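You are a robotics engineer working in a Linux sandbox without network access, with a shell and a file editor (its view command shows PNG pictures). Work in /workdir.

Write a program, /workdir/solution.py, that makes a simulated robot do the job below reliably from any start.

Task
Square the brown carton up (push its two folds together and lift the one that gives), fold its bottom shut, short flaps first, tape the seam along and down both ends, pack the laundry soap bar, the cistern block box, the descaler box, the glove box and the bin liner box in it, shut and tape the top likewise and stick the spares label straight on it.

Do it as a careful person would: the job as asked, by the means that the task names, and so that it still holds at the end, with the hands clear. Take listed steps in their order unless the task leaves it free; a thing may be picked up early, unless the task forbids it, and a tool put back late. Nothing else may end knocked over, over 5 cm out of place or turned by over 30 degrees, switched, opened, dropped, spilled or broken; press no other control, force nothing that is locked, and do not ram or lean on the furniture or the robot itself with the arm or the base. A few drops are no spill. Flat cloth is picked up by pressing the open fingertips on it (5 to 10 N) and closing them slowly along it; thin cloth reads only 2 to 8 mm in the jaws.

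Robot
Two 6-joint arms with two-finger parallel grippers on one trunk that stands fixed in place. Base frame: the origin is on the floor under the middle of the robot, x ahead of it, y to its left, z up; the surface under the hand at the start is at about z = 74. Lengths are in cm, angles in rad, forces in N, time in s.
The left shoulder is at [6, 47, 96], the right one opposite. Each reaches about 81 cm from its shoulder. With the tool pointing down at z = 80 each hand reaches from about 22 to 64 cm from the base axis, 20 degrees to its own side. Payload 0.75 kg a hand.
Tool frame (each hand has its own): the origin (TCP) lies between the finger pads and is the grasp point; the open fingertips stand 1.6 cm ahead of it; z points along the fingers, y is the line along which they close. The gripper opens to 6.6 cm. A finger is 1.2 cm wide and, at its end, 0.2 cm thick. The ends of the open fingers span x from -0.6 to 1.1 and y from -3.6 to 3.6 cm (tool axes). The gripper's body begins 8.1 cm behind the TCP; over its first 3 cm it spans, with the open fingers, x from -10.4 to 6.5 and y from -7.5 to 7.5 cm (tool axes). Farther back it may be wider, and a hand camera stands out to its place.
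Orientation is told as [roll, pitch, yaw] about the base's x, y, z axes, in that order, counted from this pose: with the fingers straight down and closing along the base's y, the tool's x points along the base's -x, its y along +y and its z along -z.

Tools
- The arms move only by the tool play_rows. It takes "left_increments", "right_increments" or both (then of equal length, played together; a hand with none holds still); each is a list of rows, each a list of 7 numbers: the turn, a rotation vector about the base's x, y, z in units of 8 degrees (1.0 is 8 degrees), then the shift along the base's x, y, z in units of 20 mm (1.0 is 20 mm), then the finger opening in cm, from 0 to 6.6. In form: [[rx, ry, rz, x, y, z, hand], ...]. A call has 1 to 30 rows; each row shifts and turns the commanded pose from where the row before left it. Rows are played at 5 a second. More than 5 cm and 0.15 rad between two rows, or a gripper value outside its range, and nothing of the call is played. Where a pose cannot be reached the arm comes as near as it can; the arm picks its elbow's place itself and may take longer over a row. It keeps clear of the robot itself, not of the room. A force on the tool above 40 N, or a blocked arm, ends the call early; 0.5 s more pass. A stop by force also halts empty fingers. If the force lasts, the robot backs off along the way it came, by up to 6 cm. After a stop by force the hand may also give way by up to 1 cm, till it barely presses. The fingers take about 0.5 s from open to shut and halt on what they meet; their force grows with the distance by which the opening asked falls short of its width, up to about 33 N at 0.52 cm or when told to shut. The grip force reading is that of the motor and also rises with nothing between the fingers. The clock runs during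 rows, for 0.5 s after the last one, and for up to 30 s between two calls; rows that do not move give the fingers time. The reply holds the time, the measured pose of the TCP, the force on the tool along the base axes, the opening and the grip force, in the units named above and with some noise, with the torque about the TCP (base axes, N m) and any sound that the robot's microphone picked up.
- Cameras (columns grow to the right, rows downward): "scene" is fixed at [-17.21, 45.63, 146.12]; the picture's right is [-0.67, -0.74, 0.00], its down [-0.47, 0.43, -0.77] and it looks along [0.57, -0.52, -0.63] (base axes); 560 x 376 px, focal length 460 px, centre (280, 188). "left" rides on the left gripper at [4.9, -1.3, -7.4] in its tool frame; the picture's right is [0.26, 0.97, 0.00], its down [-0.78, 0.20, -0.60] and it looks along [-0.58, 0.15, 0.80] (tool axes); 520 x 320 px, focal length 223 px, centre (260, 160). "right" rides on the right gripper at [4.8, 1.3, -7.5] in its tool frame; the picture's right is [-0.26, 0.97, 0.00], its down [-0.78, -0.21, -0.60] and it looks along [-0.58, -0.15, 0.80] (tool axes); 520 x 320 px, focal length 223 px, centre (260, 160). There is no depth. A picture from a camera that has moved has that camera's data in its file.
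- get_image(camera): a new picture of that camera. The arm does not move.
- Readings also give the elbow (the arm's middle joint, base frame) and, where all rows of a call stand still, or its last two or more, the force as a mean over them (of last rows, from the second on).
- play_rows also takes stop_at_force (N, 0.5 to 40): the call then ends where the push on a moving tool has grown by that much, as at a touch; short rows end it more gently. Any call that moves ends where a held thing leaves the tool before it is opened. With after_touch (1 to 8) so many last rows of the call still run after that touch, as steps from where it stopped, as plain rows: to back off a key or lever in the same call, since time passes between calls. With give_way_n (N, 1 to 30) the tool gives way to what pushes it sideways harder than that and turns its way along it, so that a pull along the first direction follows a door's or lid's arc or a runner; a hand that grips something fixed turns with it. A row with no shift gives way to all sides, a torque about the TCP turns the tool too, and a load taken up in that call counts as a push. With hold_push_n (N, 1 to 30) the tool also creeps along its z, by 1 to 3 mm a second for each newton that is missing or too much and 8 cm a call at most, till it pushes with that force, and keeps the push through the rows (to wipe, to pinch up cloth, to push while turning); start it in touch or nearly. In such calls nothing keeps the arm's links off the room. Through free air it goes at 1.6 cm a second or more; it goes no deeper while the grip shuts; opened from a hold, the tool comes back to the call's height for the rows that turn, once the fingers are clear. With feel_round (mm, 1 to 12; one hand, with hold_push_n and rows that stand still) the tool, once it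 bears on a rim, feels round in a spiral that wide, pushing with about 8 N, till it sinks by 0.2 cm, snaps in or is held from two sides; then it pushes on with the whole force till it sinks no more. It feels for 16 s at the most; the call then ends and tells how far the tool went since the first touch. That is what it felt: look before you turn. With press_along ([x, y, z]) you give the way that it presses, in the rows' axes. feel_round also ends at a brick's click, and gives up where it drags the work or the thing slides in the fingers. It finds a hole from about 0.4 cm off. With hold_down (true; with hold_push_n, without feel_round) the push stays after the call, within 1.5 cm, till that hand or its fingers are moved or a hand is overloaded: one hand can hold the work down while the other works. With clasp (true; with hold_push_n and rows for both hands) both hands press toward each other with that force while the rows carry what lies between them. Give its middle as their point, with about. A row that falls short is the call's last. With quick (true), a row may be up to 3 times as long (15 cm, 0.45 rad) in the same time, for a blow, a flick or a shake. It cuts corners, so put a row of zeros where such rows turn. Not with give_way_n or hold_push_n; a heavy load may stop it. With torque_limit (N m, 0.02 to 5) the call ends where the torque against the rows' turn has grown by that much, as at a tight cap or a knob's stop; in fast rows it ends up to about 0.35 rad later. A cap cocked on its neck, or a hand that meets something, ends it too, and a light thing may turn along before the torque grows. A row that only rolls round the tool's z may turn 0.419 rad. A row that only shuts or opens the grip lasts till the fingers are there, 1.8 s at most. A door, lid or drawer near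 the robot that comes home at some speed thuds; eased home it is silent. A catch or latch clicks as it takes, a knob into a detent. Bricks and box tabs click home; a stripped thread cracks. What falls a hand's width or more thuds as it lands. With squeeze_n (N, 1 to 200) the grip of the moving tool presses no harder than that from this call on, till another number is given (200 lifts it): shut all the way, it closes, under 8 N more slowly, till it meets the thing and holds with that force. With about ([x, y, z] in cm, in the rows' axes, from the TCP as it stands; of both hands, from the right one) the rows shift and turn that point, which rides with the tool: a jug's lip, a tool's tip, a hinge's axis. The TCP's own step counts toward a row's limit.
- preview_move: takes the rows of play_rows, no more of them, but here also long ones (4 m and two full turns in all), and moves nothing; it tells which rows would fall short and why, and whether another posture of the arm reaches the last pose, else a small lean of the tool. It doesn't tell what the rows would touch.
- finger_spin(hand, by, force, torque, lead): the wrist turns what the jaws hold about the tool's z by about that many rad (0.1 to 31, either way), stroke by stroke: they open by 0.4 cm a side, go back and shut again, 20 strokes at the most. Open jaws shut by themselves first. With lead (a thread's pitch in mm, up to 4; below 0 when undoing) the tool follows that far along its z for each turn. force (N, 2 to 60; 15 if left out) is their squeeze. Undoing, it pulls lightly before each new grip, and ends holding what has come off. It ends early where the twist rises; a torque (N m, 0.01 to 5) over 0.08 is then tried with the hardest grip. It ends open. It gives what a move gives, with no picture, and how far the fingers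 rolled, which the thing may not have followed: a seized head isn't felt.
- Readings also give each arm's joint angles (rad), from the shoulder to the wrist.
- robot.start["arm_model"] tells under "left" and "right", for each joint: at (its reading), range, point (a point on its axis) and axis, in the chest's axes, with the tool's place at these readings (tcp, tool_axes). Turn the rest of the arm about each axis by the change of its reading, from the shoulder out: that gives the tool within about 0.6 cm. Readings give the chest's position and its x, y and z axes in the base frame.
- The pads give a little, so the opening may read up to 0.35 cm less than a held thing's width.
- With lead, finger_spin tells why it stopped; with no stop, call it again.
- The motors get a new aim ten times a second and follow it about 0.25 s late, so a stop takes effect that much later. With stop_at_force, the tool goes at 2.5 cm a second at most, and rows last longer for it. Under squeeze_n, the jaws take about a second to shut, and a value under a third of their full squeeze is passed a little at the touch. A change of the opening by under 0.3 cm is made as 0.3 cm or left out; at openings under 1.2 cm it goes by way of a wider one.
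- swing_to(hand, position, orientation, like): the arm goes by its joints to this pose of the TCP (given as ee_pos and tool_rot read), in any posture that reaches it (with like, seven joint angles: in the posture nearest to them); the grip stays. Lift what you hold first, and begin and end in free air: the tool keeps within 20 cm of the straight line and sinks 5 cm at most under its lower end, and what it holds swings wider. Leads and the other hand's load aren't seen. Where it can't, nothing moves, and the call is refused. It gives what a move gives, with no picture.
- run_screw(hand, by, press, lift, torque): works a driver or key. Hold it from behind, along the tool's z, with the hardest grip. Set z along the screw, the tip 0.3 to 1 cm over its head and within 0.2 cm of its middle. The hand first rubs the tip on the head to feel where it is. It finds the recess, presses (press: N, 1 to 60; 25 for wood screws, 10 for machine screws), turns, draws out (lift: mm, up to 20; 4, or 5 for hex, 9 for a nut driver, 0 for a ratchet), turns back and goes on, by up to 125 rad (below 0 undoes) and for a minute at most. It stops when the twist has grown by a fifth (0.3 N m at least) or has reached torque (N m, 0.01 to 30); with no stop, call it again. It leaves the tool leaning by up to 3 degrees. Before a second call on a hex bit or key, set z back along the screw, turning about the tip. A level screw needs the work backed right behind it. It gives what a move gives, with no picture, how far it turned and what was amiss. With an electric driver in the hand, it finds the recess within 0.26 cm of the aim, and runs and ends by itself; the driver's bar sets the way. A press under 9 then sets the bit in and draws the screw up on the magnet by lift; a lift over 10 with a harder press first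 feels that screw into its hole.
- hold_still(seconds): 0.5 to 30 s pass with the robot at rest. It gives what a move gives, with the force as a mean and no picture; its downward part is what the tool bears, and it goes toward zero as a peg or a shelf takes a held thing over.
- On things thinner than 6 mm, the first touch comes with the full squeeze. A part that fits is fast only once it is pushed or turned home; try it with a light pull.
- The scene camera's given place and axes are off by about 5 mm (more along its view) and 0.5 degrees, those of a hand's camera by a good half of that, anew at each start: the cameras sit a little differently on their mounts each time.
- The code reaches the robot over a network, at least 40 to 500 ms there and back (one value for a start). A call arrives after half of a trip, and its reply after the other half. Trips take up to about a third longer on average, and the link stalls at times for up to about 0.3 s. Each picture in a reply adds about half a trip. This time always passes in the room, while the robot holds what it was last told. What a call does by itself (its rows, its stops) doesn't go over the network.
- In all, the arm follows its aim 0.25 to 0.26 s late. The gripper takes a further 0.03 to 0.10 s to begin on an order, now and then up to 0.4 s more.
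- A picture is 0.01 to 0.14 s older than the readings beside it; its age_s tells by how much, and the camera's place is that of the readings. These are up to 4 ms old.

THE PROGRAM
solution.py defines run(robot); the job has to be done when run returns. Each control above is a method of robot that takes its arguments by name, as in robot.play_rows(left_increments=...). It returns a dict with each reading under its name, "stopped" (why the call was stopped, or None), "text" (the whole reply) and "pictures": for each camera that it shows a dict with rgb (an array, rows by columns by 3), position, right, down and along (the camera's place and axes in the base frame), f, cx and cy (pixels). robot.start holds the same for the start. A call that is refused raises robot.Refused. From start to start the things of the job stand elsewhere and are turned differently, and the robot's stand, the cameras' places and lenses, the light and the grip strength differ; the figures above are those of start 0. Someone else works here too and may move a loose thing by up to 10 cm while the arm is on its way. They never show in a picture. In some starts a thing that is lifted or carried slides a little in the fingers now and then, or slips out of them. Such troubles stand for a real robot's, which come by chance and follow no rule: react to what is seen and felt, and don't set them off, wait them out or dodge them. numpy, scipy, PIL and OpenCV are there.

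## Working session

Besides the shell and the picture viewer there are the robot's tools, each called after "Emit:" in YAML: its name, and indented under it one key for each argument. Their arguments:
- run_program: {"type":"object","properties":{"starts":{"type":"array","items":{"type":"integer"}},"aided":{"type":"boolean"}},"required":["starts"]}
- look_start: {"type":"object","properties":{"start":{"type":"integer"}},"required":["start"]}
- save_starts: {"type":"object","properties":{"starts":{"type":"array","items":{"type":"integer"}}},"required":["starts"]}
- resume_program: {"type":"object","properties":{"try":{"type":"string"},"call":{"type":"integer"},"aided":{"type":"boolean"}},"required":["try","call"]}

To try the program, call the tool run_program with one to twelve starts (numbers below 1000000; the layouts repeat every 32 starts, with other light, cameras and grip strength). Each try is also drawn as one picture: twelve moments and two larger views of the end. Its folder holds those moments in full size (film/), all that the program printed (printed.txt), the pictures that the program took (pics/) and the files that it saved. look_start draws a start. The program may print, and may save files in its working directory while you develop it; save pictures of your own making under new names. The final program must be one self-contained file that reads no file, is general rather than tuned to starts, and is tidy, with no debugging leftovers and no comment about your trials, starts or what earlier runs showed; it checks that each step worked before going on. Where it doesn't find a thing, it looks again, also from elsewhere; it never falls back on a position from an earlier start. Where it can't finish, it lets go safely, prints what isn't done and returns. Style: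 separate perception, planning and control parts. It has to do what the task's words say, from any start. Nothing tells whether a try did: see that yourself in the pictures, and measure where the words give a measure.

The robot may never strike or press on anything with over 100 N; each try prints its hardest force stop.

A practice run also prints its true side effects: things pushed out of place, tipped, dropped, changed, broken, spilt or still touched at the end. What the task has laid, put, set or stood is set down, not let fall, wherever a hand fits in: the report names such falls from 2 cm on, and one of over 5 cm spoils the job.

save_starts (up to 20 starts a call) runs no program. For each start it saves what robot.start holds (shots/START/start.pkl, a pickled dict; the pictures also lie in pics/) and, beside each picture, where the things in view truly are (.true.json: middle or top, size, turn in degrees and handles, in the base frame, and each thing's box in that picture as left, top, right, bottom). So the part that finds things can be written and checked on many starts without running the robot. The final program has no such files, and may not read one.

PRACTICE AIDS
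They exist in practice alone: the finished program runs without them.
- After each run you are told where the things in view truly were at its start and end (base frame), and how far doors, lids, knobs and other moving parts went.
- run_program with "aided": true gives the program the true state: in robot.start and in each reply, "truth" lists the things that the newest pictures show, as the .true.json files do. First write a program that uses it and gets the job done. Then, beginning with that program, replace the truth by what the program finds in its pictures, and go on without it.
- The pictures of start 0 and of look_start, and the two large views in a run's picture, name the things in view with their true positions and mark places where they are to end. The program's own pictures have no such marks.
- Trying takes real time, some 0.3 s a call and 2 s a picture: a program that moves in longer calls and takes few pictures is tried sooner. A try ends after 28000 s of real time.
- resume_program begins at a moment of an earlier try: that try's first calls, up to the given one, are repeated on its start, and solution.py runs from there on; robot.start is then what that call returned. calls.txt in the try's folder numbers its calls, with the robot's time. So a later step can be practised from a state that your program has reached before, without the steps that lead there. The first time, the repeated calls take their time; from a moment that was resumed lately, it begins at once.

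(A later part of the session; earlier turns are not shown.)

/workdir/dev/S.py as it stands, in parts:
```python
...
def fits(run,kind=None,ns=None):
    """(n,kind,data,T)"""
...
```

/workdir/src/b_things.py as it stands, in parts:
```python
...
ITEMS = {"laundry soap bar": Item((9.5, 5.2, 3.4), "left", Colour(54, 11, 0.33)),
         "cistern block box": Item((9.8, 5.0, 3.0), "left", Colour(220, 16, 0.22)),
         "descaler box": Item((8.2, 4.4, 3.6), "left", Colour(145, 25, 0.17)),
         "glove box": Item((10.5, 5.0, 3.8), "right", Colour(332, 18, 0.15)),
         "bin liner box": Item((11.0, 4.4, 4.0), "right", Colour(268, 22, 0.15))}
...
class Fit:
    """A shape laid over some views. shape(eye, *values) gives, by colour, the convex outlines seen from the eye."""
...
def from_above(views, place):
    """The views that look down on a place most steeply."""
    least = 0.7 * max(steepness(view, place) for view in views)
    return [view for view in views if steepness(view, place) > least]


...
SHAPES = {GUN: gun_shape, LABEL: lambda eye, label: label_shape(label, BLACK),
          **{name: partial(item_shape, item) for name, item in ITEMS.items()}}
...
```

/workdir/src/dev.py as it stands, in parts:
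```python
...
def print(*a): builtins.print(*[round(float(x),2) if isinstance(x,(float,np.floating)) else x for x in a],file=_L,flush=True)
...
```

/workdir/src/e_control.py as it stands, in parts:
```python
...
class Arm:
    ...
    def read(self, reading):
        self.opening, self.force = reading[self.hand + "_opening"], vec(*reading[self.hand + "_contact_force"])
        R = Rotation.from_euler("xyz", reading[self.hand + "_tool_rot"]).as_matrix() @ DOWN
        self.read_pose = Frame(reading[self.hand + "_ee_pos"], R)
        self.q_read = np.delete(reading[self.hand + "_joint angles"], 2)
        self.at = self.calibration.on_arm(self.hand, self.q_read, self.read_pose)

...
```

```bash
cd /workdir && head -c 29000 src/f_job.py
```

```text
# ======================================================================
# The job
# ======================================================================

# Tape that is being stuck down is heard to rip off the roll, once in about 2.5 cm.
LEAST_RIPS = {"far end": 2, "far half": 3, "near half": 4, "corner": 0, "near end": 1}


class Job:
    """The steps of the job, each made of looking, planning, moving and checking."""

    def __init__(self, robot):
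        self.world = World()
        self.body = Body(robot, self.world)
        self.eyes, self.arm = Eyes(self.body, self.world), self.body.arm
        self.reserved, self.places, self.gun_held = [], {}, GUN_IN_TOOL
        self.put_back = {}

    def steps(self):
        return [("look the table over", self.look_over),
                ("square the carton up", self.square_up),
                ("stand it on end", self.stand_up),
                *self.shutting("bottom", 140, 78),
                ("turn it over", self.turn_over),
                *((f"pack the {name}", partial(self.pack, name)) for name in ITEMS),
                *self.shutting("top", 130, 62),
                ("leave the tape gun as it lay", self.turn_gun_back),
                ("stick the label on", self.stick_label),
                ("see that the label is straight", self.inspect)]

    def look_over(self):
        self.eyes.survey()
        self.places = {name: carton_place(self.world, x, yaw)
                       for name, x, yaw in (("bottom", 35, 1), ("packing", 33.3, -3), ("top", 40.7, -3))}
        self.reserved = [gun_way(self.world.things[GUN]), work_way(*self.places.values())]
        self.places[GUN] = self.world.things[GUN]

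    def approach(self, name, hand, reach, onward=lambda frame: []):
        """Put the open fingers round a thing, looking at it before and after the last stretch: it may be moved meanwhile.

        reach(frame) is that stretch, onward(frame) the path that is to follow.
        """
        for _ in range(5):
            self.body.travel(hand, reach(self.world.things[name]) + onward(self.world.things[name]))
            if found := self.eyes.glance(name, hand):
                self.world.things[name], path = found, reach(found)
                if self.body.follow({hand: path}, stop_at_force=16) and self.eyes.glance(name, hand):
                    return found
                self.body.move(hand, path[0])
            self.eyes.find(name, hand)
        raise Failure(f"the fingers do not get round the {name}")

    def release(self, hand, opening):
        self.body.grip(hand, opening, squeeze_n=200)
        self.arm[hand].bear()
        self.put_back.pop(hand, None)

    # The small boxes

    def pick(self, name, grips):
        """Lift a small box by the easiest of some grips; gives that grip."""
        hand = ITEMS[name].hand
        arm = self.arm[hand]

        def grip_for(block):
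            return plan_grip(self.world, name, block, grips)[0]
        item = self.approach(name, hand, lambda block: item_reach(block, *grip_for(block)))
        if np.abs(self.body.grip(hand, 0, squeeze_n=14) - item.size[1:]).min() > 0.5:
            raise Setback(f"the {name} is not between the fingers")
        arm.bear(arm.at.into(item.surface()))
        self.put_back[hand] = partial(self.set_down, name, item, grip_for(item))
        self.body.nudge(hand, 7 * Z)
        return grip_for(item)

    def set_down(self, name, spot, grip):
        hand, path = ITEMS[name].hand, [shifted(pose, 0.1 * Z, 0) for pose in item_reach(spot, *grip)]
        self.body.travel(hand, descent(path[-1], 7), [name])
        self.body.move(hand, path[-1])
        self.release(hand, OPEN)
        self.world.things[name] = spot
        self.body.move(hand, path[0]._replace(grip=OPEN))

    def park(self, name, ways=(), depth=0):
        """Set a small box aside, off some ways and so that it can be gripped for packing."""
        hand = ITEMS[name].hand
        grip, way, _ = plan_grip(self.world, name, self.world.things[name], ANY_GRIP)
        for other in way.blocked_by(self.world) if depth < 1 else ():
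            self.park(other, [way, *ways], depth + 1)
        grip = self.pick(name, ANY_GRIP)
        self.set_down(name, plan_parking(self.world, name, grip, [*ways, *self.reserved]), grip)
        self.world.things[name] = self.eyes.glance(name, hand) or self.eyes.find(name, hand)

    def make_room(self, *ways):
        """Take the small boxes off some ways; True if any was on them."""
        blocking = [(name, way) for way in ways for name in way.blocked_by(self.world)]
        for name, way in blocking:
            if name in way.blocked_by(self.world):
                self.park(name, ways)
        return bool(blocking)

    def pack(self, name):
        hand = ITEMS[name].hand
        floor = footing(self.eyes.watch())
        self.body.rest(OTHER[hand])
        if self.is_packed(name):
            return
        if plan_grip(self.world, name, self.world.things[name], packing_grips(name))[2] > 0.4:
            self.park(name)
        self.pick(name, packing_grips(name))
        paths = packing_paths(floor, name)
        self.body.travel(hand, sum(paths.values(), []), [name])
        self.body.follow({hand: paths["in"] + paths["down"]})
        self.release(hand, paths["out"][0].grip)
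        self.world.things[name] = Block(self.arm[hand].at.p, floor.R, ITEMS[name].size)
        self.body.follow({hand: paths["out"]})
        if not self.is_packed(name):
            raise Setback(f"the {name} is not in the carton")

    def is_packed(self, name):
        if self.world.things[CARTON].bulk.distance(self.eyes.find(name, ITEMS[name].hand).p) < -0.5:
            del self.world.things[name]
        return name not in self.world.things

    # Erecting and moving the carton

    def slide_flat(self, goal):
        """One stroke of the fingertips on the flat carton."""
        paths = sliding_paths(self.world.things[FLAT], goal)
        for hand in reversed(paths):
            self.body.travel(hand, descent(paths[hand][0], 6) + paths[hand])
            self.body.move(hand, paths[hand][0], free=True)
            self.body.feel(hand, TABLE)
        self.body.follow({hand: dragged(path, self.arm[hand].want.p[2]) for hand, path in paths.items()}, hold_push_n=8)
        self.body.follow({hand: descent(self.arm[hand].want, 6)[::-1] for hand in paths})

    def place_flat(self):
        """Make room to open the carton, sliding it if need be; gives the plan for opening it."""
        goal = None
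        for _ in range(12):
            flat = self.eyes.find_flat()
            option, way, cost = plan_squaring(self.world, self.places["bottom"])
            if cost >= FEASIBLE and (goal is None or alike(flat, goal, 3, 5)):
                goal, slide, _ = plan_sliding(self.world, self.places["bottom"])
            if self.make_room(way if cost < FEASIBLE else slide, *self.reserved):
                continue
            if cost < FEASIBLE:
                return option
            self.slide_flat(goal)
        raise Failure("there is no room to open the carton")

    def square_up(self):
        bed, skew = self.place_flat()
        keys = squaring_keys(self.world.things[FLAT], bed, skew)
        for hand in HANDS[::-1]:
            self.body.travel(hand, sweep(partial(fold_pose, hand), sum(keys.values(), [])))
        self.work_folds(keys["reach"], free=True)
        self.work_folds(keys["lower"])
        for hand in HANDS:
            self.body.feel_table(hand)
        self.work_folds(keys["ready"])
        self.prise(keys["meet"], keys["prise"])
        self.work_folds(keys["bend"])
        self.body.wait(3)
        self.work_folds(keys["lay"])
        self.work_folds(keys["leave"])
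        del self.world.things[FLAT]
        self.eyes.watch(lying_tube(bed))

    def work_folds(self, keys, **options):
        """Take both hands through some keys; gives the distance between their fingertips."""
        self.body.follow(sweep_both(fold_pose, keys, 0.8), **options)
        return np.linalg.norm(self.arm["left"].lowest_tip - self.arm["right"].lowest_tip)

    def prise(self, meet, lift):
        """Push the folds together and lift the right one. It gives only if both are pushed at the height of their creases."""
        before = self.work_folds(meet)
        for _ in range(4):
            if max(abs(arm.give[2]) for arm in self.arm.values()) < 0.1:
                break
            for arm in self.arm.values():
                arm.learn_height()
            self.work_folds(meet[::-1])
            before = self.work_folds(meet)
        if not 0.35 < before - self.work_folds(lift) < 1.4:
            self.work_folds([key._replace(squeeze=min(key.squeeze, 3)) for key in (meet + lift)[::-1]])
            raise Setback("the carton does not open")

    def pinch(self, reach, onward):
        self.body.travel("right", reach + onward)
        self.body.follow({"right": reach}, free=True)
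        if not 0.1 < self.body.grip("right", 0) < 0.8:
            raise Setback("the carton's flap is not between the fingers")

    def carry(self, path):
        """Pinch the carton by a long flap, take it along the path and let it go."""
        ready = shifted(path[0], Z - 6 * path[0].R[:, 2], OPEN)
        self.pinch([ready] + line(ready, path[0]._replace(grip=OPEN)), path)
        self.body.follow({"right": path})
        self.body.grip("right", 3)
        self.body.nudge("right", 8 * Z)

    def stand_up(self):
        tube, goal = self.world.things[CARTON], self.places["bottom"]
        self.carry(standing_way(footing(tube, -HALF_WIDTH * tube.across), goal))
        self.eyes.watch(upturned(goal))

    def shift_carton(self, goal, slack=1.8):
        for _ in range(3):
            carton = self.world.things[CARTON]
            if alike(footing(carton), goal, slack, 2.2 * slack):
                return
            self.carry(dragging(carton, goal))
            self.eyes.watch(Carton((*goal.p[:2], carton.p[2]), goal.R, carton.skirt, carton.flaps, carton.shear))

    def turn_over(self):
        rim, goal = self.world.things[CARTON].rim, self.places["packing"]
        rest = upright(41, rim.p[1], TABLE, rim.yaw)
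        keys = tipping_keys(rim, rest)
        for hand in HANDS:
            self.body.travel(hand, sweep(partial(clasp_pose, hand), sum(keys.values(), [])))
        for stage in keys:
            self.body.follow(sweep_both(clasp_pose, keys[stage]), free=stage == "reach")
        self.carry(righting(footing(self.eyes.watch(on_end(rest))), goal))
        self.eyes.watch(on_bottom(goal))
        self.shift_carton(goal)

    # Shutting and taping

    def shutting(self, side, bend, lean):
        return [(f"fold the near {side} flap", partial(self.fold_short_flap, side, -1, bend)),
                (f"fold the far {side} flap", partial(self.fold_short_flap, side, 1, bend)),
                (f"fold and tape the long {side} flaps", partial(self.shut_and_tape, side, lean)),
                ("lay the tape gun down", self.return_gun)]

    def shut_and_tape(self, side, lean):
        self.shift_carton(self.places[side])
        rim = self.shut_long_flaps()
        self.attempt(partial(self.tape_seam, rim, lean), ["right"])
        self.body.rest("left")

    def fold_short_flap(self, side, end, bend):
        self.shift_carton(self.places[side], 1.8 if end < 0 else 4)
        carton = self.world.things[CARTON]
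        paths = short_flap_paths(carton, end, bend)
        self.pinch(paths["reach"], paths["over"] + paths["back"])
        self.body.follow({"right": paths["over"]})
        self.body.wait(6)
        if np.linalg.norm(self.arm["right"].give) > 1.8:
            raise Setback("a short flap does not fold")
        self.body.follow({"right": paths["back"]})
        carton.flaps[int(end > 0)] = 65
        self.eyes.watch()

    def shut_long_flaps(self):
        """Fold the left flap while the right hand keeps the short ones down, then the right; the left hand holds both."""
        def path(hand, *stages):
            return long_flap_path(self.world.things[CARTON].rim, hand, *stages)

        def wedge(*keys):
            return [self.world.things[CARTON].rim.pose(pose) for pose in sweep(wedge_pose, keys)]
        self.body.travel("right", wedge((11,), (-2.5,)))
        self.body.follow({"right": wedge((11,), (4,))}, free=True)
        self.body.travel("left", path("left", *long_flap_keys("left")))
        self.body.follow({"right": wedge((4,), (-2.5,))})
        self.body.follow({"left": path("left", "draw")})
        self.body.follow({"right": wedge((-2.5, OPEN, 0), (0, 3, 0), (4, 3, 3), (12, 3, 3))})
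        self.body.follow({"left": path("left", "crease")})
        self.body.wait(4)
        self.body.follow({"left": path("left", "hold")})
        self.world.things[CARTON].flaps[[0, 1, 3]] = 90
        self.eyes.watch(hands=["right"])
        self.body.travel("right", path("right", "draw", "crease", "hold"))
        self.body.follow({"right": path("right", "draw", "crease")})
        self.body.wait(4)
        self.body.follow({"right": path("right", "hold")})
        self.body.follow({"left": path("left", "both")})
        self.body.nudge("right", 6 * Z - 4 * Y)
        self.world.things[CARTON].flaps[:] = 90
        return self.eyes.watch(hands=["right"]).rim

    def move_gun(self, path_of):
        """Grip the gun and follow a path, which depends on where it lies."""
        gun = self.approach(GUN, "right", lambda gun: advance(path_of(gun)[0]._replace(grip=5)), path_of)
        if abs(self.body.grip("right", 0) - 2.1) > 0.4:
            raise Setback("the tape gun is not between the fingers")
        self.body.follow({"right": path_of(gun)})

    def turn_gun(self, angle):
        self.move_gun(lambda gun: gun_turning(gun, angle))
        self.body.grip("right", 5)
        self.body.nudge("right", 8 * Z)
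        self.world.things[GUN] = gun_turned(self.world.things[GUN], angle)

    def turn_gun_back(self):
        if abs(angle := wrap(self.places[GUN].yaw - self.eyes.find(GUN, "right").yaw)) > 10:
            self.turn_gun(angle)

    def take_gun(self):
        if angle := gun_turn(self.eyes.find(GUN, "right")):
            self.turn_gun(angle + 4 * np.sign(angle))
        self.move_gun(lambda gun: gun_raising(gun, GUN_IN_TOOL))
        gun, arm = self.world.things[GUN], self.arm["right"]
        arm.bear(GUN_IN_TOOL.out(GUN_BODY), GUN_WEIGHT)
        self.body.nudge("right", 8 * Z)
        self.gun_held, self.put_back["right"] = GUN_IN_TOOL, partial(self.lay_gun, gun, arm.q)
        self.body.drive("right", gun_swing(), 0)

    def check_gun(self):
        """See that the gun is still in the hand, and whether it has slid there."""
        arm = self.arm["right"]
        if abs(arm.opening - 2.2) > 0.5:
            raise Setback("the tape gun has slipped out of the fingers")
        views, steps = [self.eyes.view(camera) for camera in ("right", "scene")], (4, 0.5, 0.5, 3)[:3 + (arm.opening > 2.26)]
        self.gun_held = find_held(gun_shape, arm.at, GUN_IN_TOOL, views, 0.5, steps) or self.gun_held
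        arm.bear(self.gun_held.out(GUN_BODY), GUN_WEIGHT, self.gun_held.out(ROLLER))

    def return_gun(self):
        if "right" in self.put_back:
            self.put_back["right"]()
        self.eyes.watch()

    def lay_gun(self, home, over_home):
        outside, taping = gun_swing()
        self.body.travel("right", [Pose(*forward("right", taping)[:2], 0)], [GUN])
        self.body.drive("right", [taping, outside, over_home], 0)
        self.check_gun()
        down = gun_raising(home, self.gun_held)[::-1]
        self.body.move("right", shifted(down[0], 3 * Z), free=True)
        self.body.follow({"right": down})
        self.release("right", 5)
        self.body.nudge("right", 8 * Z)

    def tape_seam(self, rim, lean):
        """A strip with a gap is laid anew, with the roller a little to one side where the gap was."""
        self.take_gun()
        self.check_gun()
        misses, step_aside = dict.fromkeys(LEAST_RIPS, 0), [long_flap_path(rim, "left", "aside")]

        def keys():
            return taping_keys(rim, self.gun_held, lean, {stage: (0, -0.9, 0.9)[n % 3] for stage, n in misses.items()})
        self.body.travel("right", taping_path(rim, self.gun_held, sum(keys().values(), [])), [GUN])
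        while max(misses.values()) < 5:
            self.check_gun()
            for stage, stroke in keys().items():
                if stage == "near half" and step_aside:
                    self.body.follow({"left": step_aside.pop()})
                if self.roll(rim, stroke) < LEAST_RIPS.get(stage, -1):
                    break
            else:
                self.body.nudge("left", 7 * Z + 3 * Y)
                return
            self.roll(rim, taping_return(keys(), stage))
            misses[stage] += 1
        raise Failure("the tape does not stick")

    def roll(self, rim, keys):
        """Take the gun through some keys; gives the number of rips heard, or -1 if the tape snapped before its end.

        The holding hand takes up most of the roller's push on an end wall.
        """
        stroke, hold, along = taping_path(rim, self.gun_held, keys), self.arm["left"].want, rim.R[:, 0]
        paths, pushes = {"right": stroke}, [pose.push @ along for pose in stroke]
        if np.abs(pushes).max() > 3:
            paths["left"] = [hold._replace(push=hold.push - 0.6 * push * along - 0.5 * abs(push) * Z) for push in pushes]
        self.body.heard = ""
        self.body.follow(paths, free=abs(keys[-1].along) > 14)
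        return -1 if "snap" in self.body.heard and keys[-1].height > -3 else self.body.heard.split("snap")[0].count("rip")

    # The label

    def stick_label(self):
        rim, arm = self.world.things[CARTON].rim, self.arm["left"]
        goal = Frame(rim.out((0, 2.5, 0.3)), rim.R)
        self.body.rest("right")
        self.eyes.find(LABEL, "left")
        label = self.approach(LABEL, "left", lambda at: label_paths(at)["reach"], lambda at: label_paths(at)["peel"])
        self.body.grip("left", 0)
        self.body.follow({"left": label_paths(label)["peel"]})
        laying, rubbing = label_paths(goal), rubbing_paths(goal)
        arm.bear(span((-4, -5, 0), (4, 5, 12)).surface())
        self.body.travel("left", descent(laying["lay"][0], 4) + laying["lay"] + laying["leave"], [LABEL])
        self.body.move("left", laying["lay"][0])
        views = self.eyes.tour("right", overhead_poses("right", goal.out((2, -6, 5))), 2) + [self.eyes.view("scene")]
        seen = find_held(band_shape, arm.at, LABEL_IN_TOOL, views, 0.3)
        if not seen:
            raise Setback("the label is not in the fingers")
        if not alike(seen, LABEL_IN_TOOL, 1.5, 6):
            laying = {stage: regripped(path, LABEL_IN_TOOL, seen) for stage, path in laying.items()}
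        arm.bear()
        del self.world.things[LABEL]
        self.body.travel("right", sum(rubbing.values(), []))
        self.body.follow({"left": laying["lay"]})
        self.body.follow({"right": rubbing["tack"]})
        self.body.grip("left", 1.5)
        self.body.follow({"left": laying["leave"] + label_paths(goal)["hold"]})
        self.body.follow({"right": rubbing["rub"]})
        self.body.nudge("left", 6 * Z)

    def inspect(self):
        rim = self.eyes.watch().rim
        self.body.rest("left")
        views = self.eyes.tour("right", overhead_poses("right", rim.p), 2)
        self.body.rest("right")
        label = find_label(views + [self.eyes.view("scene")], WALL + 0.45, CARD)
        if not label or not alike(label, rim, HALF_WIDTH - LABEL_WIDTH / 2 + 1, 8):
            raise Failure("the label does not lie straight on the carton")

    # Setbacks

    def attempt(self, step, hands=HANDS):
        for _ in range(3):
            try:
                return step()
            except Setback as setback:
                print(f"Trying again: {setback}.")
                self.let_go(hands)
                if CARTON in self.world.things:
                    self.eyes.watch(hands=hands)
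        step()

    def let_go(self, hands=HANDS):
        """Put down what the hands hold and take them clear."""
        for hand in hands:
            arm = self.arm[hand]
            if hand in self.put_back and self.body.grip(hand, 0) > 1:
                self.put_back[hand]()
            self.release(hand, min(OPEN, arm.opening + 2))
            self.body.nudge(hand, 5 * Z - 3 * arm.want.R[:, 2])
        for hand in hands:
            self.body.rest(hand)


def run(robot):
    job = Job(robot)
    steps = job.steps()
    try:
        while steps:
            job.attempt(steps[0][1])
            steps.pop(0)
    except (Failure, robot.Refused) as failure:
        print(f"Given up: {failure}. Not done: {'; '.join(name for name, _ in steps)}.")
        with suppress(Failure, robot.Refused):
            job.let_go()
    else:
        print("The carton is packed, taped and labelled.")
```

```bash
cd /workdir && tail -c +29001 src/f_job.py
```

```text
(no output)
```

```bash
cd /workdir && cat src/dev.py src/devend.py; echo ------; cat dev/all dev/b dev/l dev/s dev/v; echo -----; cat dev/S.py; ls dev; ls | head -30
```

```text
# ---- dev ----
import builtins, pickle, time, sys, io, base64, zlib, functools
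np.set_printoptions(precision=2,suppress=True,linewidth=200)
_L=open('log.txt','w')
def print(*a): builtins.print(*[round(float(x),2) if isinstance(x,(float,np.floating)) else x for x in a],file=_L,flush=True)
def dbg(*a): print('   .',_spy.n,*a)
_S=open('replies.pkl','wb'); _K=open('states.pkl','wb'); _F=open('fits.pkl','wb')
class _P(pickle.Pickler):
    def persistent_id(s,o):
        if isinstance(o,type) and o.__module__==Frame.__module__: return o.__name__
        if isinstance(o,Spy): return '_spy'
class _U(pickle.Unpickler):
    def persistent_load(s,n): return globals()[n]
def _dumps(o): f=io.BytesIO(); _P(f).dump(o); return zlib.compress(f.getvalue(),1)
View.__getstate__=lambda v:{**v.__dict__,'known':{},'hsv':None,'rgb':None}
class Spy:
    def __init__(s,r):
        global _spy; _spy=s; s.r=r; s.start=r.start; s.Refused=r.Refused; s.T={}; s.n=FROM; s.np=0; s.job=None; s.note(r.start)
    def save(s): pickle.dump((s.n,_dumps((s.job,s.T))),_K); _K.flush()
    def note(s,o):
        s.new={t['name']:dict(t,n=s.n) for t in o.get('truth') or []}; s.T.update(s.new)
        pickle.dump({k:v for k,v in o.items() if k!='pictures'},_S); _S.flush()
    def __getattr__(s,k):
        def f(**kw):
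            o=getattr(s.r,k)(**kw); s.n+=1; s.note(o); s.np+=k=='get_image'
            if k!='get_image':
                e=[l[:200] for l in o['text'].split('\n') if l and not l.startswith(('left_','right_','chest','clock','left joints','right joints','stops so')) and 'squeeze' not in l and set(l.replace(',','').split())-{'heard:','rip','snap'}]
                if e: print('  !',s.n,e)
            return o
        return f
def pic(*cams):
    return [_spy.job.eyes.view(c) for c in cams or ('scene',)]
def fr(f): return None if f is None else f'({f.p[0]:.1f} {f.p[1]:.1f} {f.yaw:.0f})'
def true_of(name):
    T=_spy.T
    if name in ITEMS and name in T: return upright(*T[name]['centre'],T[name]['yaw'])
    if name==FLAT: t=T['brown carton inside']; R=rot(Z,t['yaw']); return Frame(vec(*t['top'][:2],74)+R@vec(8.5,4.8,0),R)
    if name==GUN and 'red tape gun' in T: g=T['red tape gun']; R=rot(Z,g['yaw']); return Frame(g['handles'][0]+R@vec(7.25,0,0),R)
    if name==LABEL and 'spares label' in T: t=T['spares label']; return upright(*t['centre'],t['yaw']+90)
def err(name,f):
    t=true_of(name)
    return '' if t is None or f is None else f'e({f.p[0]-t.p[0]:.1f} {f.p[1]-t.p[1]:.1f} {wrap(f.yaw-t.yaw):.0f})'
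def hinges():
    return ' '.join(''.join(w[0] for w in n.split()[2:4])+f"{t['now']:.0f}" for n,t in sorted(_spy.T.items(),key=lambda a:a[0].split()[3:]+a[0].split()) if 'now' in t and abs(t['now'])>2.5 and 'right wall' not in n and 'back wall' not in n)
def carton_true():
    g=lambda n:_spy.T.get('brown carton'+n); P=[p for p in ((g(''),g(' back wall')),(g(' left wall'),g(' right wall'))) if None not in p]
    if P: a,b=max(P,key=lambda p:min(p[0]['n'],p[1]['n'])); return (vec(*a['centre'])+b['centre'])/2
def _wrap(cls,name,before=None,after=None):
    f=getattr(cls,name) if cls else globals()[name]
    @functools.wraps(f)
    def g(*a,**k):
        if before: before(*a,**k)
        o=f(*a,**k)
        if after: after(o,*a,**k)
        return o
    setattr(cls,name,g) if cls else globals().__setitem__(name,g)
def _step(name):
    def before(s,*a,**k): _spy.save(); print(_spy.n,name,*[x[:7] if isinstance(x,str) else x for x in a if isinstance(x,(str,int,float,np.number))])
    _wrap(Job,name,before)
for _n in STEPS:
    if hasattr(Job,_n): _step(_n)
def _rec(kind,*data): pickle.dump((_spy.n,kind,_dumps((data,_spy.T,_spy.job.eyes.white))),_F); _F.flush()
_wrap(Body,'picture',after=lambda v,*a:setattr(v,'k',_spy.np))
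def _found(o,s,name,*a,**k):
    t=true_of(name)
    if t is not None and not alike(Frame((*o.p[:2],t.p[2]),o.R),t,.8,3) or VERB or name==FLAT: print('   f',_spy.n,name[:7],fr(o),err(name,o))
_wrap(Eyes,'find',after=_found)
def _finder(name,f):
    def g(views):
        o=f(views); _rec(name,views,o)
        if o is None: print('   none',_spy.n,name,len(views))
        return o
    return g
Eyes.FINDERS={n:_finder(n,f) for n,f in Eyes.FINDERS.items()}
_wrap(Eyes,'survey',after=lambda o,s:print('  ',*[n[:3]+fr(f)+err(n,f) for n,f in s.world.things.items() if n not in (FEEDER,*ITEMS)]))
def _carton(o,guess,views):
    _rec('carton',views,o,guess); t=carton_true()
    print('   c',_spy.n,len(views),*(('none',t) if o is None else (fr(footing(o)),f'sh{o.shear:.0f}',o.flaps.round().astype(int),'' if t is None else f'e{(o.p-t).round(1)} y{_spy.T["brown carton"]["yaw"]}')),hinges())
_wrap(None,'find_carton',after=_carton)
def _held(o,shape,tool,held,views,*a):
    _rec('held',views,o,tool,held)
    if o is None or not alike(o,held,.5,4) or VERB or a: print('   h',_spy.n,o and ((o.p-held.p).round(1),round(np.degrees(to_rotvec(o.R@held.R.T)[1]))))
_wrap(None,'find_held',after=_held)
_wrap(Job,'roll',after=lambda o,s,rim,k:print('   r',_spy.n,k[-1][0],o,'snap'*s.body.heard.count('snap'),rim.into(s.arm['right'].at.out(s.arm['right'].contact)).round(1),true_roller().round(1)))
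def _near(o,shape,frame,views):
    n=next((k for k,f in SHAPES.items() if f is shape),'?'); _rec('near '+n,views,o,frame); t=true_of(n)
    if o is None or t is not None and not alike(Frame((*o.p[:2],t.p[2]),o.R),t,.7,3) or VERB: print('   g',_spy.n,n[:7],err(n,frame),'->',o and err(n,o))
_wrap(None,'find_near',after=_near)
def _wf(o,s,k,**kw): k[-1].squeeze>=3 and print('   w',_spy.n,f"{k[-1].opening} a{o:.2f} h{_spy.T['brown carton left wall']['now']}",*[f"{a.give[2]:.2f}" for a in s.arm.values()])
_wrap(Job,'work_folds',after=_wf)
_fl=find_label
def find_label(views,*a):
    o=_fl(views,*a); _rec('stuck',views,o); print('   L',fr(o),err(LABEL,o)); return o
def inside():
    F=upright(*carton_true()[:2],74,wrap(_spy.T['brown carton']['yaw'],180))
    return ' '.join(f"{n[:3]}{F.into(t['centre']).round(1)}{wrap(t['yaw']-F.yaw,180):.0f}"+(f"t{t['tilt']}" if t['tilt'] else '') for n,t in _spy.T.items() if n in ITEMS and np.abs(F.into(t['centre'])[:2]).max()<12)
_wrap(Job,'pack',after=lambda *a:print('   in',inside()))
def job(robot):
    r=Spy(robot)
    r.job=N=Job(r)
    if STATE:
        r.job,r.T=_U(io.BytesIO(zlib.decompress(base64.b64decode(STATE)))).load(); O=r.job
        for o,n in ((O,N),(O.body,N.body),(O.eyes,N.eyes),(O.world,N.world),*((O.arm[h],N.arm[h]) for h in HANDS)): o.__dict__={**n.__dict__,**o.__dict__}
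    return r.job
def true_rim():
    T=_spy.T; f,b=T['brown carton'],T['brown carton back wall']; return upright(*(vec(*f['centre'])+b['centre'])/2+5.3*Z,wrap(f['yaw'],180))
def true_roller():
    rim=true_rim(); t=_spy.T['red tape gun']; c,h=vec(*t['centre']),vec(*t['handles'][0]); n=-rim.R[:,1]
    u=rot(n,-np.degrees(np.arctan2(1.8,9.3)))@unit(c-h); n=unit(n-u*(n@u)); return rim.into(Frame(h+7.25*u,np.column_stack([u,np.cross(n,u),n])).out(ROLLER))

_run=run
def run(robot):
    import traceback
    try: _run(robot)
    except Exception as e: print('EXC',repr(e),[(f.name,f.lineno) for f in traceback.extract_tb(e.__traceback__)[1:]])
------
#!/bin/bash
# all [RUN CALL STEP]: the whole job with retries
cd /workdir; dev/b $1 $2 <<F
def run(robot):
    J=job(robot)
    for k,(n,s) in enumerate(J.steps()):
        if k>=${3:-0} and k<${4:-99}: _spy.save(); print(_spy.n,'STEP',k); J.attempt(s)
    print('DONE')
F
#!/bin/bash
# b [k] [RUN CALL]
rm -f /workdir/v/a.png
cd /workdir; if [ "$1" = k ]; then shift; else cat > src/exp.py; fi
python3 - $1 $2 > /tmp/state.py <<'P'
import sys,glob,pickle,base64
st=None; n=int(sys.argv[2]) if len(sys.argv)>2 else 0
if n:
    try:
        f=open(sorted(glob.glob(f'runs/{sys.argv[1]}*'))[0]+'/states.pkl','rb')
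        while st is None:
            k,s=pickle.load(f)
            if k==n: st=base64.b64encode(s).decode()
    except (OSError,EOFError): print('no state',file=sys.stderr)
print(f'\nFROM={n}; STATE={st!r}; VERB=0')
print("STEPS='park pack slide_flat square_up stand_up carry turn_over shut_and_tape fold_short_flap shut_long_flaps turn_gun take_gun lay_gun tape_seam stick_label'.split()")
P
cat src/[a-f]*_*.py /tmp/state.py src/dev.py src/exp.py src/devend.py > solution.py
python3 dev/names.py solution.py
#!/bin/bash
d=$(ls -d /workdir/runs/* | sort -V | tail -1); echo $d $(tail -1 $d/calls.txt); sed "s/ None None None//; s/bb90 fb90 lb90 rb90/B/; s/np.float64//g; s/array//g" $d/log.txt | cut -c1-${1:-200}
#!/usr/bin/env python3
"""s RUN [n] : notable lines and the tail of each start's log"""
import sys,glob,re
n=int(sys.argv[2]) if len(sys.argv)>2 else 3
for d in sorted(glob.glob(f'/workdir/runs/{sys.argv[1]}*'),key=lambda d:int(d.split('start')[1])):
    L=open(d+'/log.txt').read().split('\n')[:-1]; print('==',d.split('/')[-1],' '.join(open(d+'/calls.txt').readlines()[-1].split()[:2])); step=''
    for i,l in enumerate(L):
        if 'STEP' in l: step=l.replace(' STEP ','/S')
        big=(m:=re.search(r' e\[(.*?)\]',l)) and max(abs(float(x)) for x in m[1].split())>1.0
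        if l.startswith(('  !','Try','EXC','   g','   f','   h','   none')) or 'none' in l or big or (i>=len(L)-n and L[-1]!='DONE') or l=='DONE':
            l=re.sub(r'the force on the tool |; the commanded pose.*?(?=["\')]+[\].)])| \(the readings are from after the stop\)|np.float64|array|\(.g., \d+\), |\(.run., \d+\), |\(.attempt., \d+\), ','',l).replace('bb90 fb90 lb90 rb90','B')
            print(step,l.strip()[:230]); step=''
#!/usr/bin/env python3
"""v [cols] [scale] [slice] : montage of the pictures of the newest run (hand pictures turned upright)"""
import sys,glob,os,json
sys.path.insert(0,'/workdir/dev')
from mont import mont
from PIL import Image
run=os.environ.get('RUN')
run=sorted(glob.glob(f'/workdir/runs/{run}*'))[-1] if run else max(glob.glob('/workdir/runs/*'),key=lambda d:int(os.path.basename(d).split('_')[0]))
f=sorted([x for x in glob.glob(run+'/pics/*.png') if '/000_' not in x],key=lambda x:int(os.path.basename(x).split('_')[0]))
cols=int(sys.argv[1]) if len(sys.argv)>1 else 3; sc=float(sys.argv[2]) if len(sys.argv)>2 else 1
if len(sys.argv)>3:
    a=sys.argv[3]
    if ':' in a: f=eval('f['+a+']')
    elif a.isalpha(): f=[x for x in f if a in os.path.basename(x)]
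    elif '-' in a: lo,hi=map(int,a.split('-')); f=[x for x in f if lo<=int(os.path.basename(x).split('_')[0])<=hi]
    else: f=[x for x in f if int(os.path.basename(x).split('_')[0]) in eval('['+a+']')]
ims=[]
for x in f:
    i=Image.open(x).convert('RGB')
    j=x[:-4]+'.json'
    if os.path.exists(j) and json.load(open(j))['down'][2]>0: i=i.rotate(180)
    ims.append(i)
print(run,len(f))
mont(ims,'/workdir/v/a.png',cols,sc,[os.path.basename(x) for x in f])
-----
import glob,pickle,time,sys,json,os
exec(''.join(open(f).read() for f in sorted(glob.glob('/workdir/src/[a-f]*_*.py'))))
np.set_printoptions(precision=2,suppress=True,linewidth=200)
def things(n):
    T={}
    for c in ('left','right','scene'): T.update({t['name']:t for t in json.load(open(f'/workdir/shots/{n}/pics/000_{c}.true.json'))['things']})
    return T
def flat_of(n):
    t=things(n)['brown carton inside']; R=rot(Z,t['yaw']); return Frame(vec(*t['top'][:2],74)+R@vec(8.5,4.8,0),R)
def replies(run):
    f=open(sorted(glob.glob(f'/workdir/runs/{run}*'))[-1]+'/replies.pkl','rb'); Rs=[]
    try:
        while 1: Rs.append({**(Rs[-1] if Rs else {}),**pickle.load(f)})
    except EOFError: return Rs
def cal10():
    C=Calibration(); C.offset={'right':np.radians([-.99,-.12,.15,3.49,-.5,-.76]),'left':np.radians([-1.54,-.11,-.39,4.38,2.31,-3.63])}; C.foot={'right':vec(-.09,-.36,.03),'left':vec(.37,.17,-.05)}; return C
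def run_view(run,name,C=None):
    from PIL import Image
    f=sorted(glob.glob(f'/workdir/runs/{run}*'))[-1]+'/pics/'+name; j=json.load(open(f+'.json')); j['rgb']=np.array(Image.open(f+'.png').convert('RGB')); cam=name.split('_')[1]; q=None
    if cam!='scene':
        def d(r):
            R=Rotation.from_euler('xyz',r[cam+'_tool_rot']).as_matrix()@DOWN; return np.linalg.norm(R@camera_mount(cam).p+r[cam+'_ee_pos']-j['position'])
        q=np.delete(min(replies(run),key=d)[cam+'_joint angles'],2)
    v=View(cam,j,q); return C.correct(v) if C else v
def rectify(v,o,u,w,nu,nw,s=20):
    g=np.mgrid[0:nw*s,0:nu*s]/s; P=o+g[1][...,None]*u+g[0][...,None]*w; m=v.project(P).astype(np.float32); return cv2.remap(v.rgb,m[...,0],m[...,1],cv2.INTER_LINEAR)
def show(ims,cols=3,sc=1,names=None):
    sys.path.insert(0,'/workdir/dev'); from mont import mont; from PIL import Image
    mont([Image.fromarray(np.ascontiguousarray(i)) for i in ims],'/workdir/v/a.png',cols,sc,names or ['']*len(ims))
COL={'laundry soap bar':(230,200,0),'cistern block box':(0,80,220),'descaler box':(0,160,60),'glove box':(240,100,160),'bin liner box':(130,60,190),'label feeder':(60,60,60),'spares label':(170,170,170),'red tape gun':(220,0,0)}
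def blocks_of(n):
    T=things(n); B={k:Block(t['centre'],rot(Z,t['yaw']),t['size']) for k,t in T.items() if 'tilt' in t and 'brown carton' not in k}
    if 'label feeder' not in B and 'spares label' in B: l=B['spares label']; B['label feeder']=Block(l.out((0,2.5,-3.75)),l.R,(12,11.8,7.5))
    return B
def top_map(B,s=3):
    im=np.full((70*s,130*s,3),255,np.uint8); px=lambda P:np.round(np.c_[(55-P[:,1])*s,(85-P[:,0])*s]).astype(np.int32)
    for x in range(20,85,10): cv2.line(im,(0,(85-x)*s),(130*s,(85-x)*s),(225,225,225) if x!=40 else (190,190,190))
    for y in range(-70,55,10): cv2.line(im,((55-y)*s,0),((55-y)*s,70*s),(225,225,225) if y else (190,190,190))
    for k,b in B.items():
        P=px(b.out(np.array([(1,1,0),(1,-1,0),(-1,-1,0),(-1,1,0)])*b.size/2))
        cv2.fillPoly(im,[P],COL[k]) if k in COL else cv2.polylines(im,[P],True,(150,90,30) if 'flat' in k else (0,0,0))
    return im,px
class W0:
    table=74
    def __init__(s,n): s.things=blocks_of(n)
def start_views(n):
    s=pickle.load(open(f'/workdir/shots/{n}/start.pkl','rb'))
    return {c:View(c,p,None if c=='scene' else np.delete(s[c+'_joint angles'],2)) for c,p in s['pictures'].items()}
def survey(s):
    """calibrated survey views, truth, calibration, track points"""
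    f=sorted(glob.glob(f'/workdir/runs/*_start{s}/views.pkl'))[-1]; D,T=pickle.load(open(f,'rb')); V=[View(n,p,q) for n,q,p in D]
    hid={h:finger_mask([v for v in V if v.name==h]) for h in HANDS}
    if not os.path.exists(f+'.cal'):
        t=time.time(); C,n,tr,miss=calibrate(V,hid); print(s,n,'t',round(time.time()-t,1),'median miss',np.median(miss).round(2),np.bincount(tr.owner[miss<1]))
        for h in HANDS: print('  ',h,np.degrees(C.offset[h]),C.foot[h],C.mount[h].p)
        pickle.dump(({k:(m.p,m.R) for k,m in C.mount.items()},C.foot,C.offset,tr.points[np.unique(tr.track[miss<1])]),open(f+'.cal','wb'))
    m,foot,off,pts=pickle.load(open(f+'.cal','rb')); C=Calibration(); C.mount={k:Frame(*a) for k,a in m.items()}; C.foot,C.offset=foot,off
    for v in V: v.hidden=hid.get(v.name)
    return [C.correct(v) for v in V],T,C,pts
SURV=sorted({int(f.split('start')[1].split('/')[0]) for f in glob.glob('/workdir/runs/*/views.pkl')})
def balanced(V):
    W={c:table_colour([v for v in V if v.name==c]) for c in {v.name for v in V}}
    return [v.balance(W[v.name]) for v in V]
def true_frames(T):
    F={n:Block(T[n]['centre'],rot(Z,T[n]['yaw']),T[n]['size']) for n in ITEMS}
    t=T['brown carton inside']; R=rot(Z,t['yaw']); F['flat']=Frame(vec(*t['top'][:2],74)+R@vec(8.5,4.8,0),R)
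    t=T['red tape gun']; R=rot(Z,t['yaw']); F['gun']=Frame(t['handles'][0]+R@vec(7.25,0,0),R)
    t=T['spares label']; F['label']=upright(*t['centre'],t['yaw']+90); return F
def overlay(fit,views=None,col=(0,0,255)):
    ims=[]
    for v in views or fit.views:
        im=v.rgb.copy()
        for c,O in fit.shape(v.p,*fit.values).items():
            for o in O:
                if v.into(o)[:,2].min()>1: cv2.polylines(im,[cv2.convexHull(np.int32(16*v.project(o)))],True,col,1,cv2.LINE_AA,4)
        ims.append(im if v.name=='scene' else im[::-1,::-1])
    return ims
def world_of(n):
    d=pickle.load(open('/workdir/dev/lay.pkl','rb'))[n]; w=World(); g=list(d['gun']); g[3]=g[3] if abs(g[3])<25 else 8
    L=upright(*d['leaf'][:2],74,d['leaf'][2]).frame(Frame((-10,0,0),rot(Y,30))).block(span((0,-23,-1),(10,23,31)))
    w.things={FLAT:upright(*d['flat']),GUN:upright(*g),LEAFLET:L,FEEDER:upright(*d['label']),LABEL:upright(*d['label']),**{k:Block(c,rot(Z,y),ITEMS[k].size) for k,(c,y) in d['items'].items()}}
    ys=[f.p[1] for f in w.things.values()]; w.outline=cv2.convexHull(np.float32([(x,y) for x in (21,90) for y in (min(ys)-9,max(max(ys)+6,48))])); return w
def world_map(w,extra=(),s=3):
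    im=np.full((75*s,135*s,3),255,np.uint8); px=lambda P:np.round(np.c_[(58-P[:,1])*s,(85-P[:,0])*s]).astype(np.int32)
    for P,c in extra:
        for p in px(P[P[:,2]<78.5]): cv2.circle(im,p.tolist(),0,c)
    for k in w.things:
        for b in w.bulk(k):
            H=cv2.convexHull(px(b.surface(50))); cv2.fillPoly(im,[H],COL[k]) if k in COL else cv2.polylines(im,[H],True,(150,90,30) if k==FLAT else (200,0,0) if k==GUN else (0,0,0))
    return im
def why(w,x): return f'[f{x.freedom:.2f} h{x.headroom:.1f} '+' '.join(f'{k[:7]}{x.gap(B):.1f}' for k,B in [('plat',[PLATFORM])]+[(k,w.bulk(k)) for k in w.things if k not in x.ignore] if x.gap(B)<1.3)+']'
def hh(hand,path,other,opose):
    """least gap between two arms"""
    qo=max(postures(other,opose),key=lambda q:q[4]); c,r=body_balls(other,qo,opose.grip); g=[]
    for q0 in entries(hand,path):
        g.append(round(min((cdist(a,c)-r-b[:,None]).min() for a,b in (body_balls(hand,q,p.grip) for q,p in zip(track(hand,path,q0),path))),1))
    return g
import io,zlib
class _U(pickle.Unpickler):
    def persistent_load(s,n): return globals().get(n)
def rundir(run): return sorted(glob.glob(f'/workdir/runs/{run}*'))[-1]
def fits(run,kind=None,ns=None):
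    """(n,kind,data,T)"""
    from PIL import Image
    d=rundir(run); P=sorted([x for x in glob.glob(d+'/pics/*.png') if '/000_' not in x],key=lambda x:int(os.path.basename(x).split('_')[0])); f=open(d+'/fits.pkl','rb'); g=[l for l in open(d+'/calls.txt')][-(len(replies(run))-1):]; P=P[-sum('get_image' in l for l in g):]
    try:
        while 1:
            n,k,b=pickle.load(f)
            if (kind and not (k in kind if not isinstance(kind,str) else k.startswith(kind))) or (ns and n not in ns): continue
            data,T,W=_U(io.BytesIO(zlib.decompress(b))).load()
            for v in data[0]:
                assert v.name in P[v.k-1],(v.name,P[v.k-1]); v.rgb=np.array(Image.open(P[v.k-1]).convert('RGB')); v.balance(W[v.name])
            yield n,k,data,T
    except EOFError: pass
def state(run,k):
    f=open(rundir(run)+'/states.pkl','rb')
    while 1:
        n,s=pickle.load(f)
        if n==k: return _U(io.BytesIO(zlib.decompress(s))).load()
def ev(v,c):
    e=np.dstack([np.uint8(127+127*v.evidence(c))]*3); return e if v.name=='scene' else e[::-1,::-1]
def tape_map(V,T,s=8):
    """unrolled strip: near wall | top | far wall, from the best view of each"""
    f,b=T['brown carton'],T['brown carton back wall']; rim=upright(*(vec(*f['centre'])+b['centre'])/2+5.5*Z,wrap(f['yaw'],180)); ims=[]
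    for o,u,n,L in (((-12.35,6,-10),Z,-X,10),((-12.5,6,0),X,Z,25),((12.35,6,0),-Z,X,10)):
        c=rim.out(vec(*o)+u*L/2-6*Y); v=max(V,key=lambda v:unit(v.p-c)@(rim.R@n)); ims+=[rectify(v,rim.out(o),rim.R@u,-rim.R[:,1],L,12,s),np.zeros((12*s,2,3),np.uint8)]
    return np.hstack(ims)
S.py
all
armfit.py
b
batest.py
calfit.py
calfit2.py
camerr.py
clear.py
dry
ed.py
go
l
lay.pkl
lens.py
mklay.py
mont.py
names.py
plantest.py
ptest.py
r
rect.py
s
tp.py
v
z
dev
pics
runs
shots
solution.py
src
start0
v
```

```bash
cd /workdir && tail -22 runs/113_start44/log.txt | cut -c1-220; tail -22 runs/113_start63/log.txt | cut -c1-220; cat /tmp/it.py; ls runs | tail -30; df -h . | tail -1
```

```text
   r 230 -18 -1 snap [-18.   -0.4   8.6]
234 STEP 6
234 lay_gun
   h 242 (array([0.6, 0. , 0.6]), -12)
   c 256 5 (35.2 -6.4 -4) sh-2 [ 90  90  93 102] e[-0.4  0.  -0.2] y176.0 bb90 fb90 lb90 rb90 lw88
256 STEP 7
256 turn_over
   c 276 5 (41.3 -6.1 -2) sh1 [ 0  0 -2  2] e[-0.1  0.3  0.1] y-93.0 bb90 fb90 lb90 rb90 lw88
276 carry
   c 293 5 (32.7 -6.6 -3) sh2 [ 0  0 -3  3] e[-0.3  0.1 -0. ] y-3.0 bb90 fb90 lb90 rb90 lw88
293 STEP 8
293 pack laundry
   c 302 5 (32.7 -6.6 -3) sh1 [ 0  0 -2  2] e[-0.3  0.1 -0. ] y-3.0 bb90 fb90 lb90 rb90 lw88
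   g 312 laundry e(-0.4 0.3 0) -> e(-0.6 0.3 0)
   f 320 laundry (8.1 -88.3 34) e(-30.5 -76.1 37)
Trying again: the laundry soap bar is not in the carton.
   c 336 5 (32.7 -6.6 -4) sh2 [ 0  0 -1  2] e[-0.4  0.2 -0. ] y-3.0 bb90 fb90 lb90 rb90 lw88
336 pack laundry
   c 345 5 (32.8 -6.7 -3) sh2 [ 0  0 -1  3] e[-0.3  0.1 -0. ] y-3.0 bb90 fb90 lb90 rb90 lw88
   f 347 laundry (8.8 -87.1 -176) e(-29.8 -74.9 -173)
347 park laundry
EXC Failure('the left arm finds no way to where it has to go') [('run', 2283), ('attempt', 2139), ('g', 2228), ('g', 2228), ('pack', 1835), ('g', 2228), ('park', 1816), ('pick', 1794), ('approach', 1771), ('travel', 1628
   c 280 5 (35.0 -7.5 0) sh-1 [ 90  90  93 101] e[ 0.   0.1 -0.2] y-179.0 bb90 fb90 lb90 rb90 lw88
280 STEP 7
280 turn_over
   c 299 5 (41.0 -7.3 1) sh3 [ 0  0 -1  1] e[0.2 0.1 0.1] y-89.0 bb90 fb90 lb90 rb90 lw88
299 carry
   c 316 5 (32.7 -6.6 -3) sh2 [ 0  0 -3  1] e[ 0.1  0.2 -0. ] y-3.0 bb90 fb90 lb90 rb90 lw88
316 STEP 8
316 pack laundry
   c 325 5 (32.7 -6.5 -3) sh2 [ 0  0 -4  1] e[ 0.1  0.2 -0. ] y-3.0 bb90 fb90 lb90 rb90 lw88
   f 342 laundry (55.1 50.8 -160) e(17.2 62.3 -157)
Trying again: the laundry soap bar is not in the carton.
   c 358 5 (32.7 -6.5 -3) sh3 [ 0  0 -4  1] e[ 0.1  0.2 -0. ] y-3.0 bb90 fb90 lb90 rb90 lw88
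358 pack laundry
   c 367 5 (32.7 -6.5 -3) sh2 [ 0  0 -5  1] e[ 0.1  0.2 -0. ] y-3.0 bb90 fb90 lb90 rb90 lw88
   f 373 laundry (47.8 67.1 -142) e(9.9 78.6 -139)
   g 375 laundry e(9.9 78.6 -139) -> None
   f 380 laundry (36.9 78.1 37) e(-1.0 89.6 40)
   g 382 laundry e(-1.0 89.6 40) -> None
   f 387 laundry (34.3 51.6 -23) e(-3.6 63.1 -20)
   g 389 laundry e(-3.6 63.1 -20) -> None
   f 394 laundry (24.8 66.6 -132) e(-13.1 78.1 -129)
EXC Failure('the left arm finds no way to where it has to go') [('run', 2283), ('attempt', 2139), ('g', 2228), ('g', 2228), ('pack', 1836), ('pick', 1794), ('approach', 1771), ('travel', 1628)]
exec(open('/workdir/dev/S.py').read())
PALE=float(sys.argv[1]); E={}
for run in sorted(glob.glob('runs/104*')+glob.glob('runs/107*')+glob.glob('runs/109*')+glob.glob('runs/110*')):
    sh=None
    for n,kk,d,T in fits(run[5:],[FLAT]+list(ITEMS)+['near '+k for k in ITEMS]):
        if kk==FLAT:
            if sh is None: sh=(d[1].p-true_frames(T)['flat'].p)
            continue
        k=kk.replace('near ',''); V=d[0]; F=Block(T[k]['centre'],rot(Z,T[k]['yaw']),ITEMS[k].size)
        if len(V)>5 and k[:3]!='lau' and '104' not in run: continue
        if kk!=k and not alike(d[2],F,1.5,5): continue
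        o=find_near(SHAPES[k],d[2],V) if kk!=k else find_item(k,V)
        E.setdefault((k[:3],min(len(V),9)),[]).append((*np.abs(F.into(o.p-sh)[:2]),abs(wrap(o.yaw-F.yaw)),1-Fit(lambda e:SHAPES[k](e,o),from_above(V,o.p),()).support) if o else (9,9,9,9))
for k in sorted(E): print(PALE,k,len(E[k]),np.mean(E[k],0),np.max(E[k],0))
104_start2
104_start3
104_start5
104_start7
105_start3
106_start3
107_start0
107_start16
107_start4
107_start7
108_start7
109_start25
109_start4
109_start8
110_start16
110_start25
110_start4
110_start9
111_start25
112_start25
113_start38
113_start44
113_start63
114_start38
115_start38
116_start38
117_start38
118_start38
119_start38
120_start38
/dev/vda        252G  2.8G   79G   4% /
```

```bash
cd /workdir && export OMP_NUM_THREADS=1 OPENBLAS_NUM_THREADS=1 && cat > /tmp/it2.py <<'E'
exec(open('/workdir/dev/S.py').read())
G={};B={}
for run in sorted(glob.glob('runs/104*')+glob.glob('runs/107*')+glob.glob('runs/109*')+glob.glob('runs/110*')+glob.glob('runs/113*')):
    for n,k,d,T in fits(run[5:],list(ITEMS)):
        V,o=d[:2]
        if o is None: continue
        it=ITEMS[k]; VV=from_above(V,o.p)
        s=Fit(lambda e:{it.colour:list(SHAPES[k](e,o).values())[0]},VV,()).support; p=Fit(lambda e:SHAPES[k](e,o),VV,()).support
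        ok=np.linalg.norm(o.p-T[k]['centre'])<2
        (G if ok else B).setdefault(k[:3],[]).append((round(s,2),round(p,2),len(VV)))
for k in G: print(k,len(G[k]),sorted(G[k])[:6])
print(B)
E
python3 /tmp/it2.py | sed 's/np.float64//g'
```

```text
lau 29 [((0.69), (0.91), 11), ((0.69), (0.92), 12), ((0.71), (0.98), 3), ((0.73), (0.96), 7), ((0.74), (0.98), 11), ((0.74), (0.99), 3)]
cis 22 [((0.69), (0.97), 10), ((0.74), (0.97), 11), ((0.77), (0.97), 11), ((0.78), (0.99), 11), ((0.81), (0.99), 12), ((0.84), (0.98), 10)]
des 22 [((0.55), (0.86), 10), ((0.56), (0.87), 10), ((0.57), (0.79), 10), ((0.58), (0.8), 10), ((0.58), (0.81), 10), ((0.61), (0.81), 10)]
glo 22 [((0.56), (0.66), 10), ((0.57), (0.66), 10), ((0.62), (0.66), 9), ((0.63), (0.72), 9), ((0.67), (0.72), 10), ((0.71), (0.78), 10)]
bin 22 [((0.7), (0.9), 10), ((0.7), (0.91), 10), ((0.73), (0.94), 5), ((0.73), (0.95), 5), ((0.8), (0.91), 6), ((0.8), (0.92), 10)]
{'lau': [((0.0), (0.95), 1), ((0.0), (0.95), 1), ((0.0), (0.83), 1), ((0.0), (0.84), 1), ((0.65), (0.86), 1), ((0.0), (1.0), 2), ((0.0), (0.99), 2), ((0.0), (0.9), 3), ((0.0), (0.99), 2)]}
```

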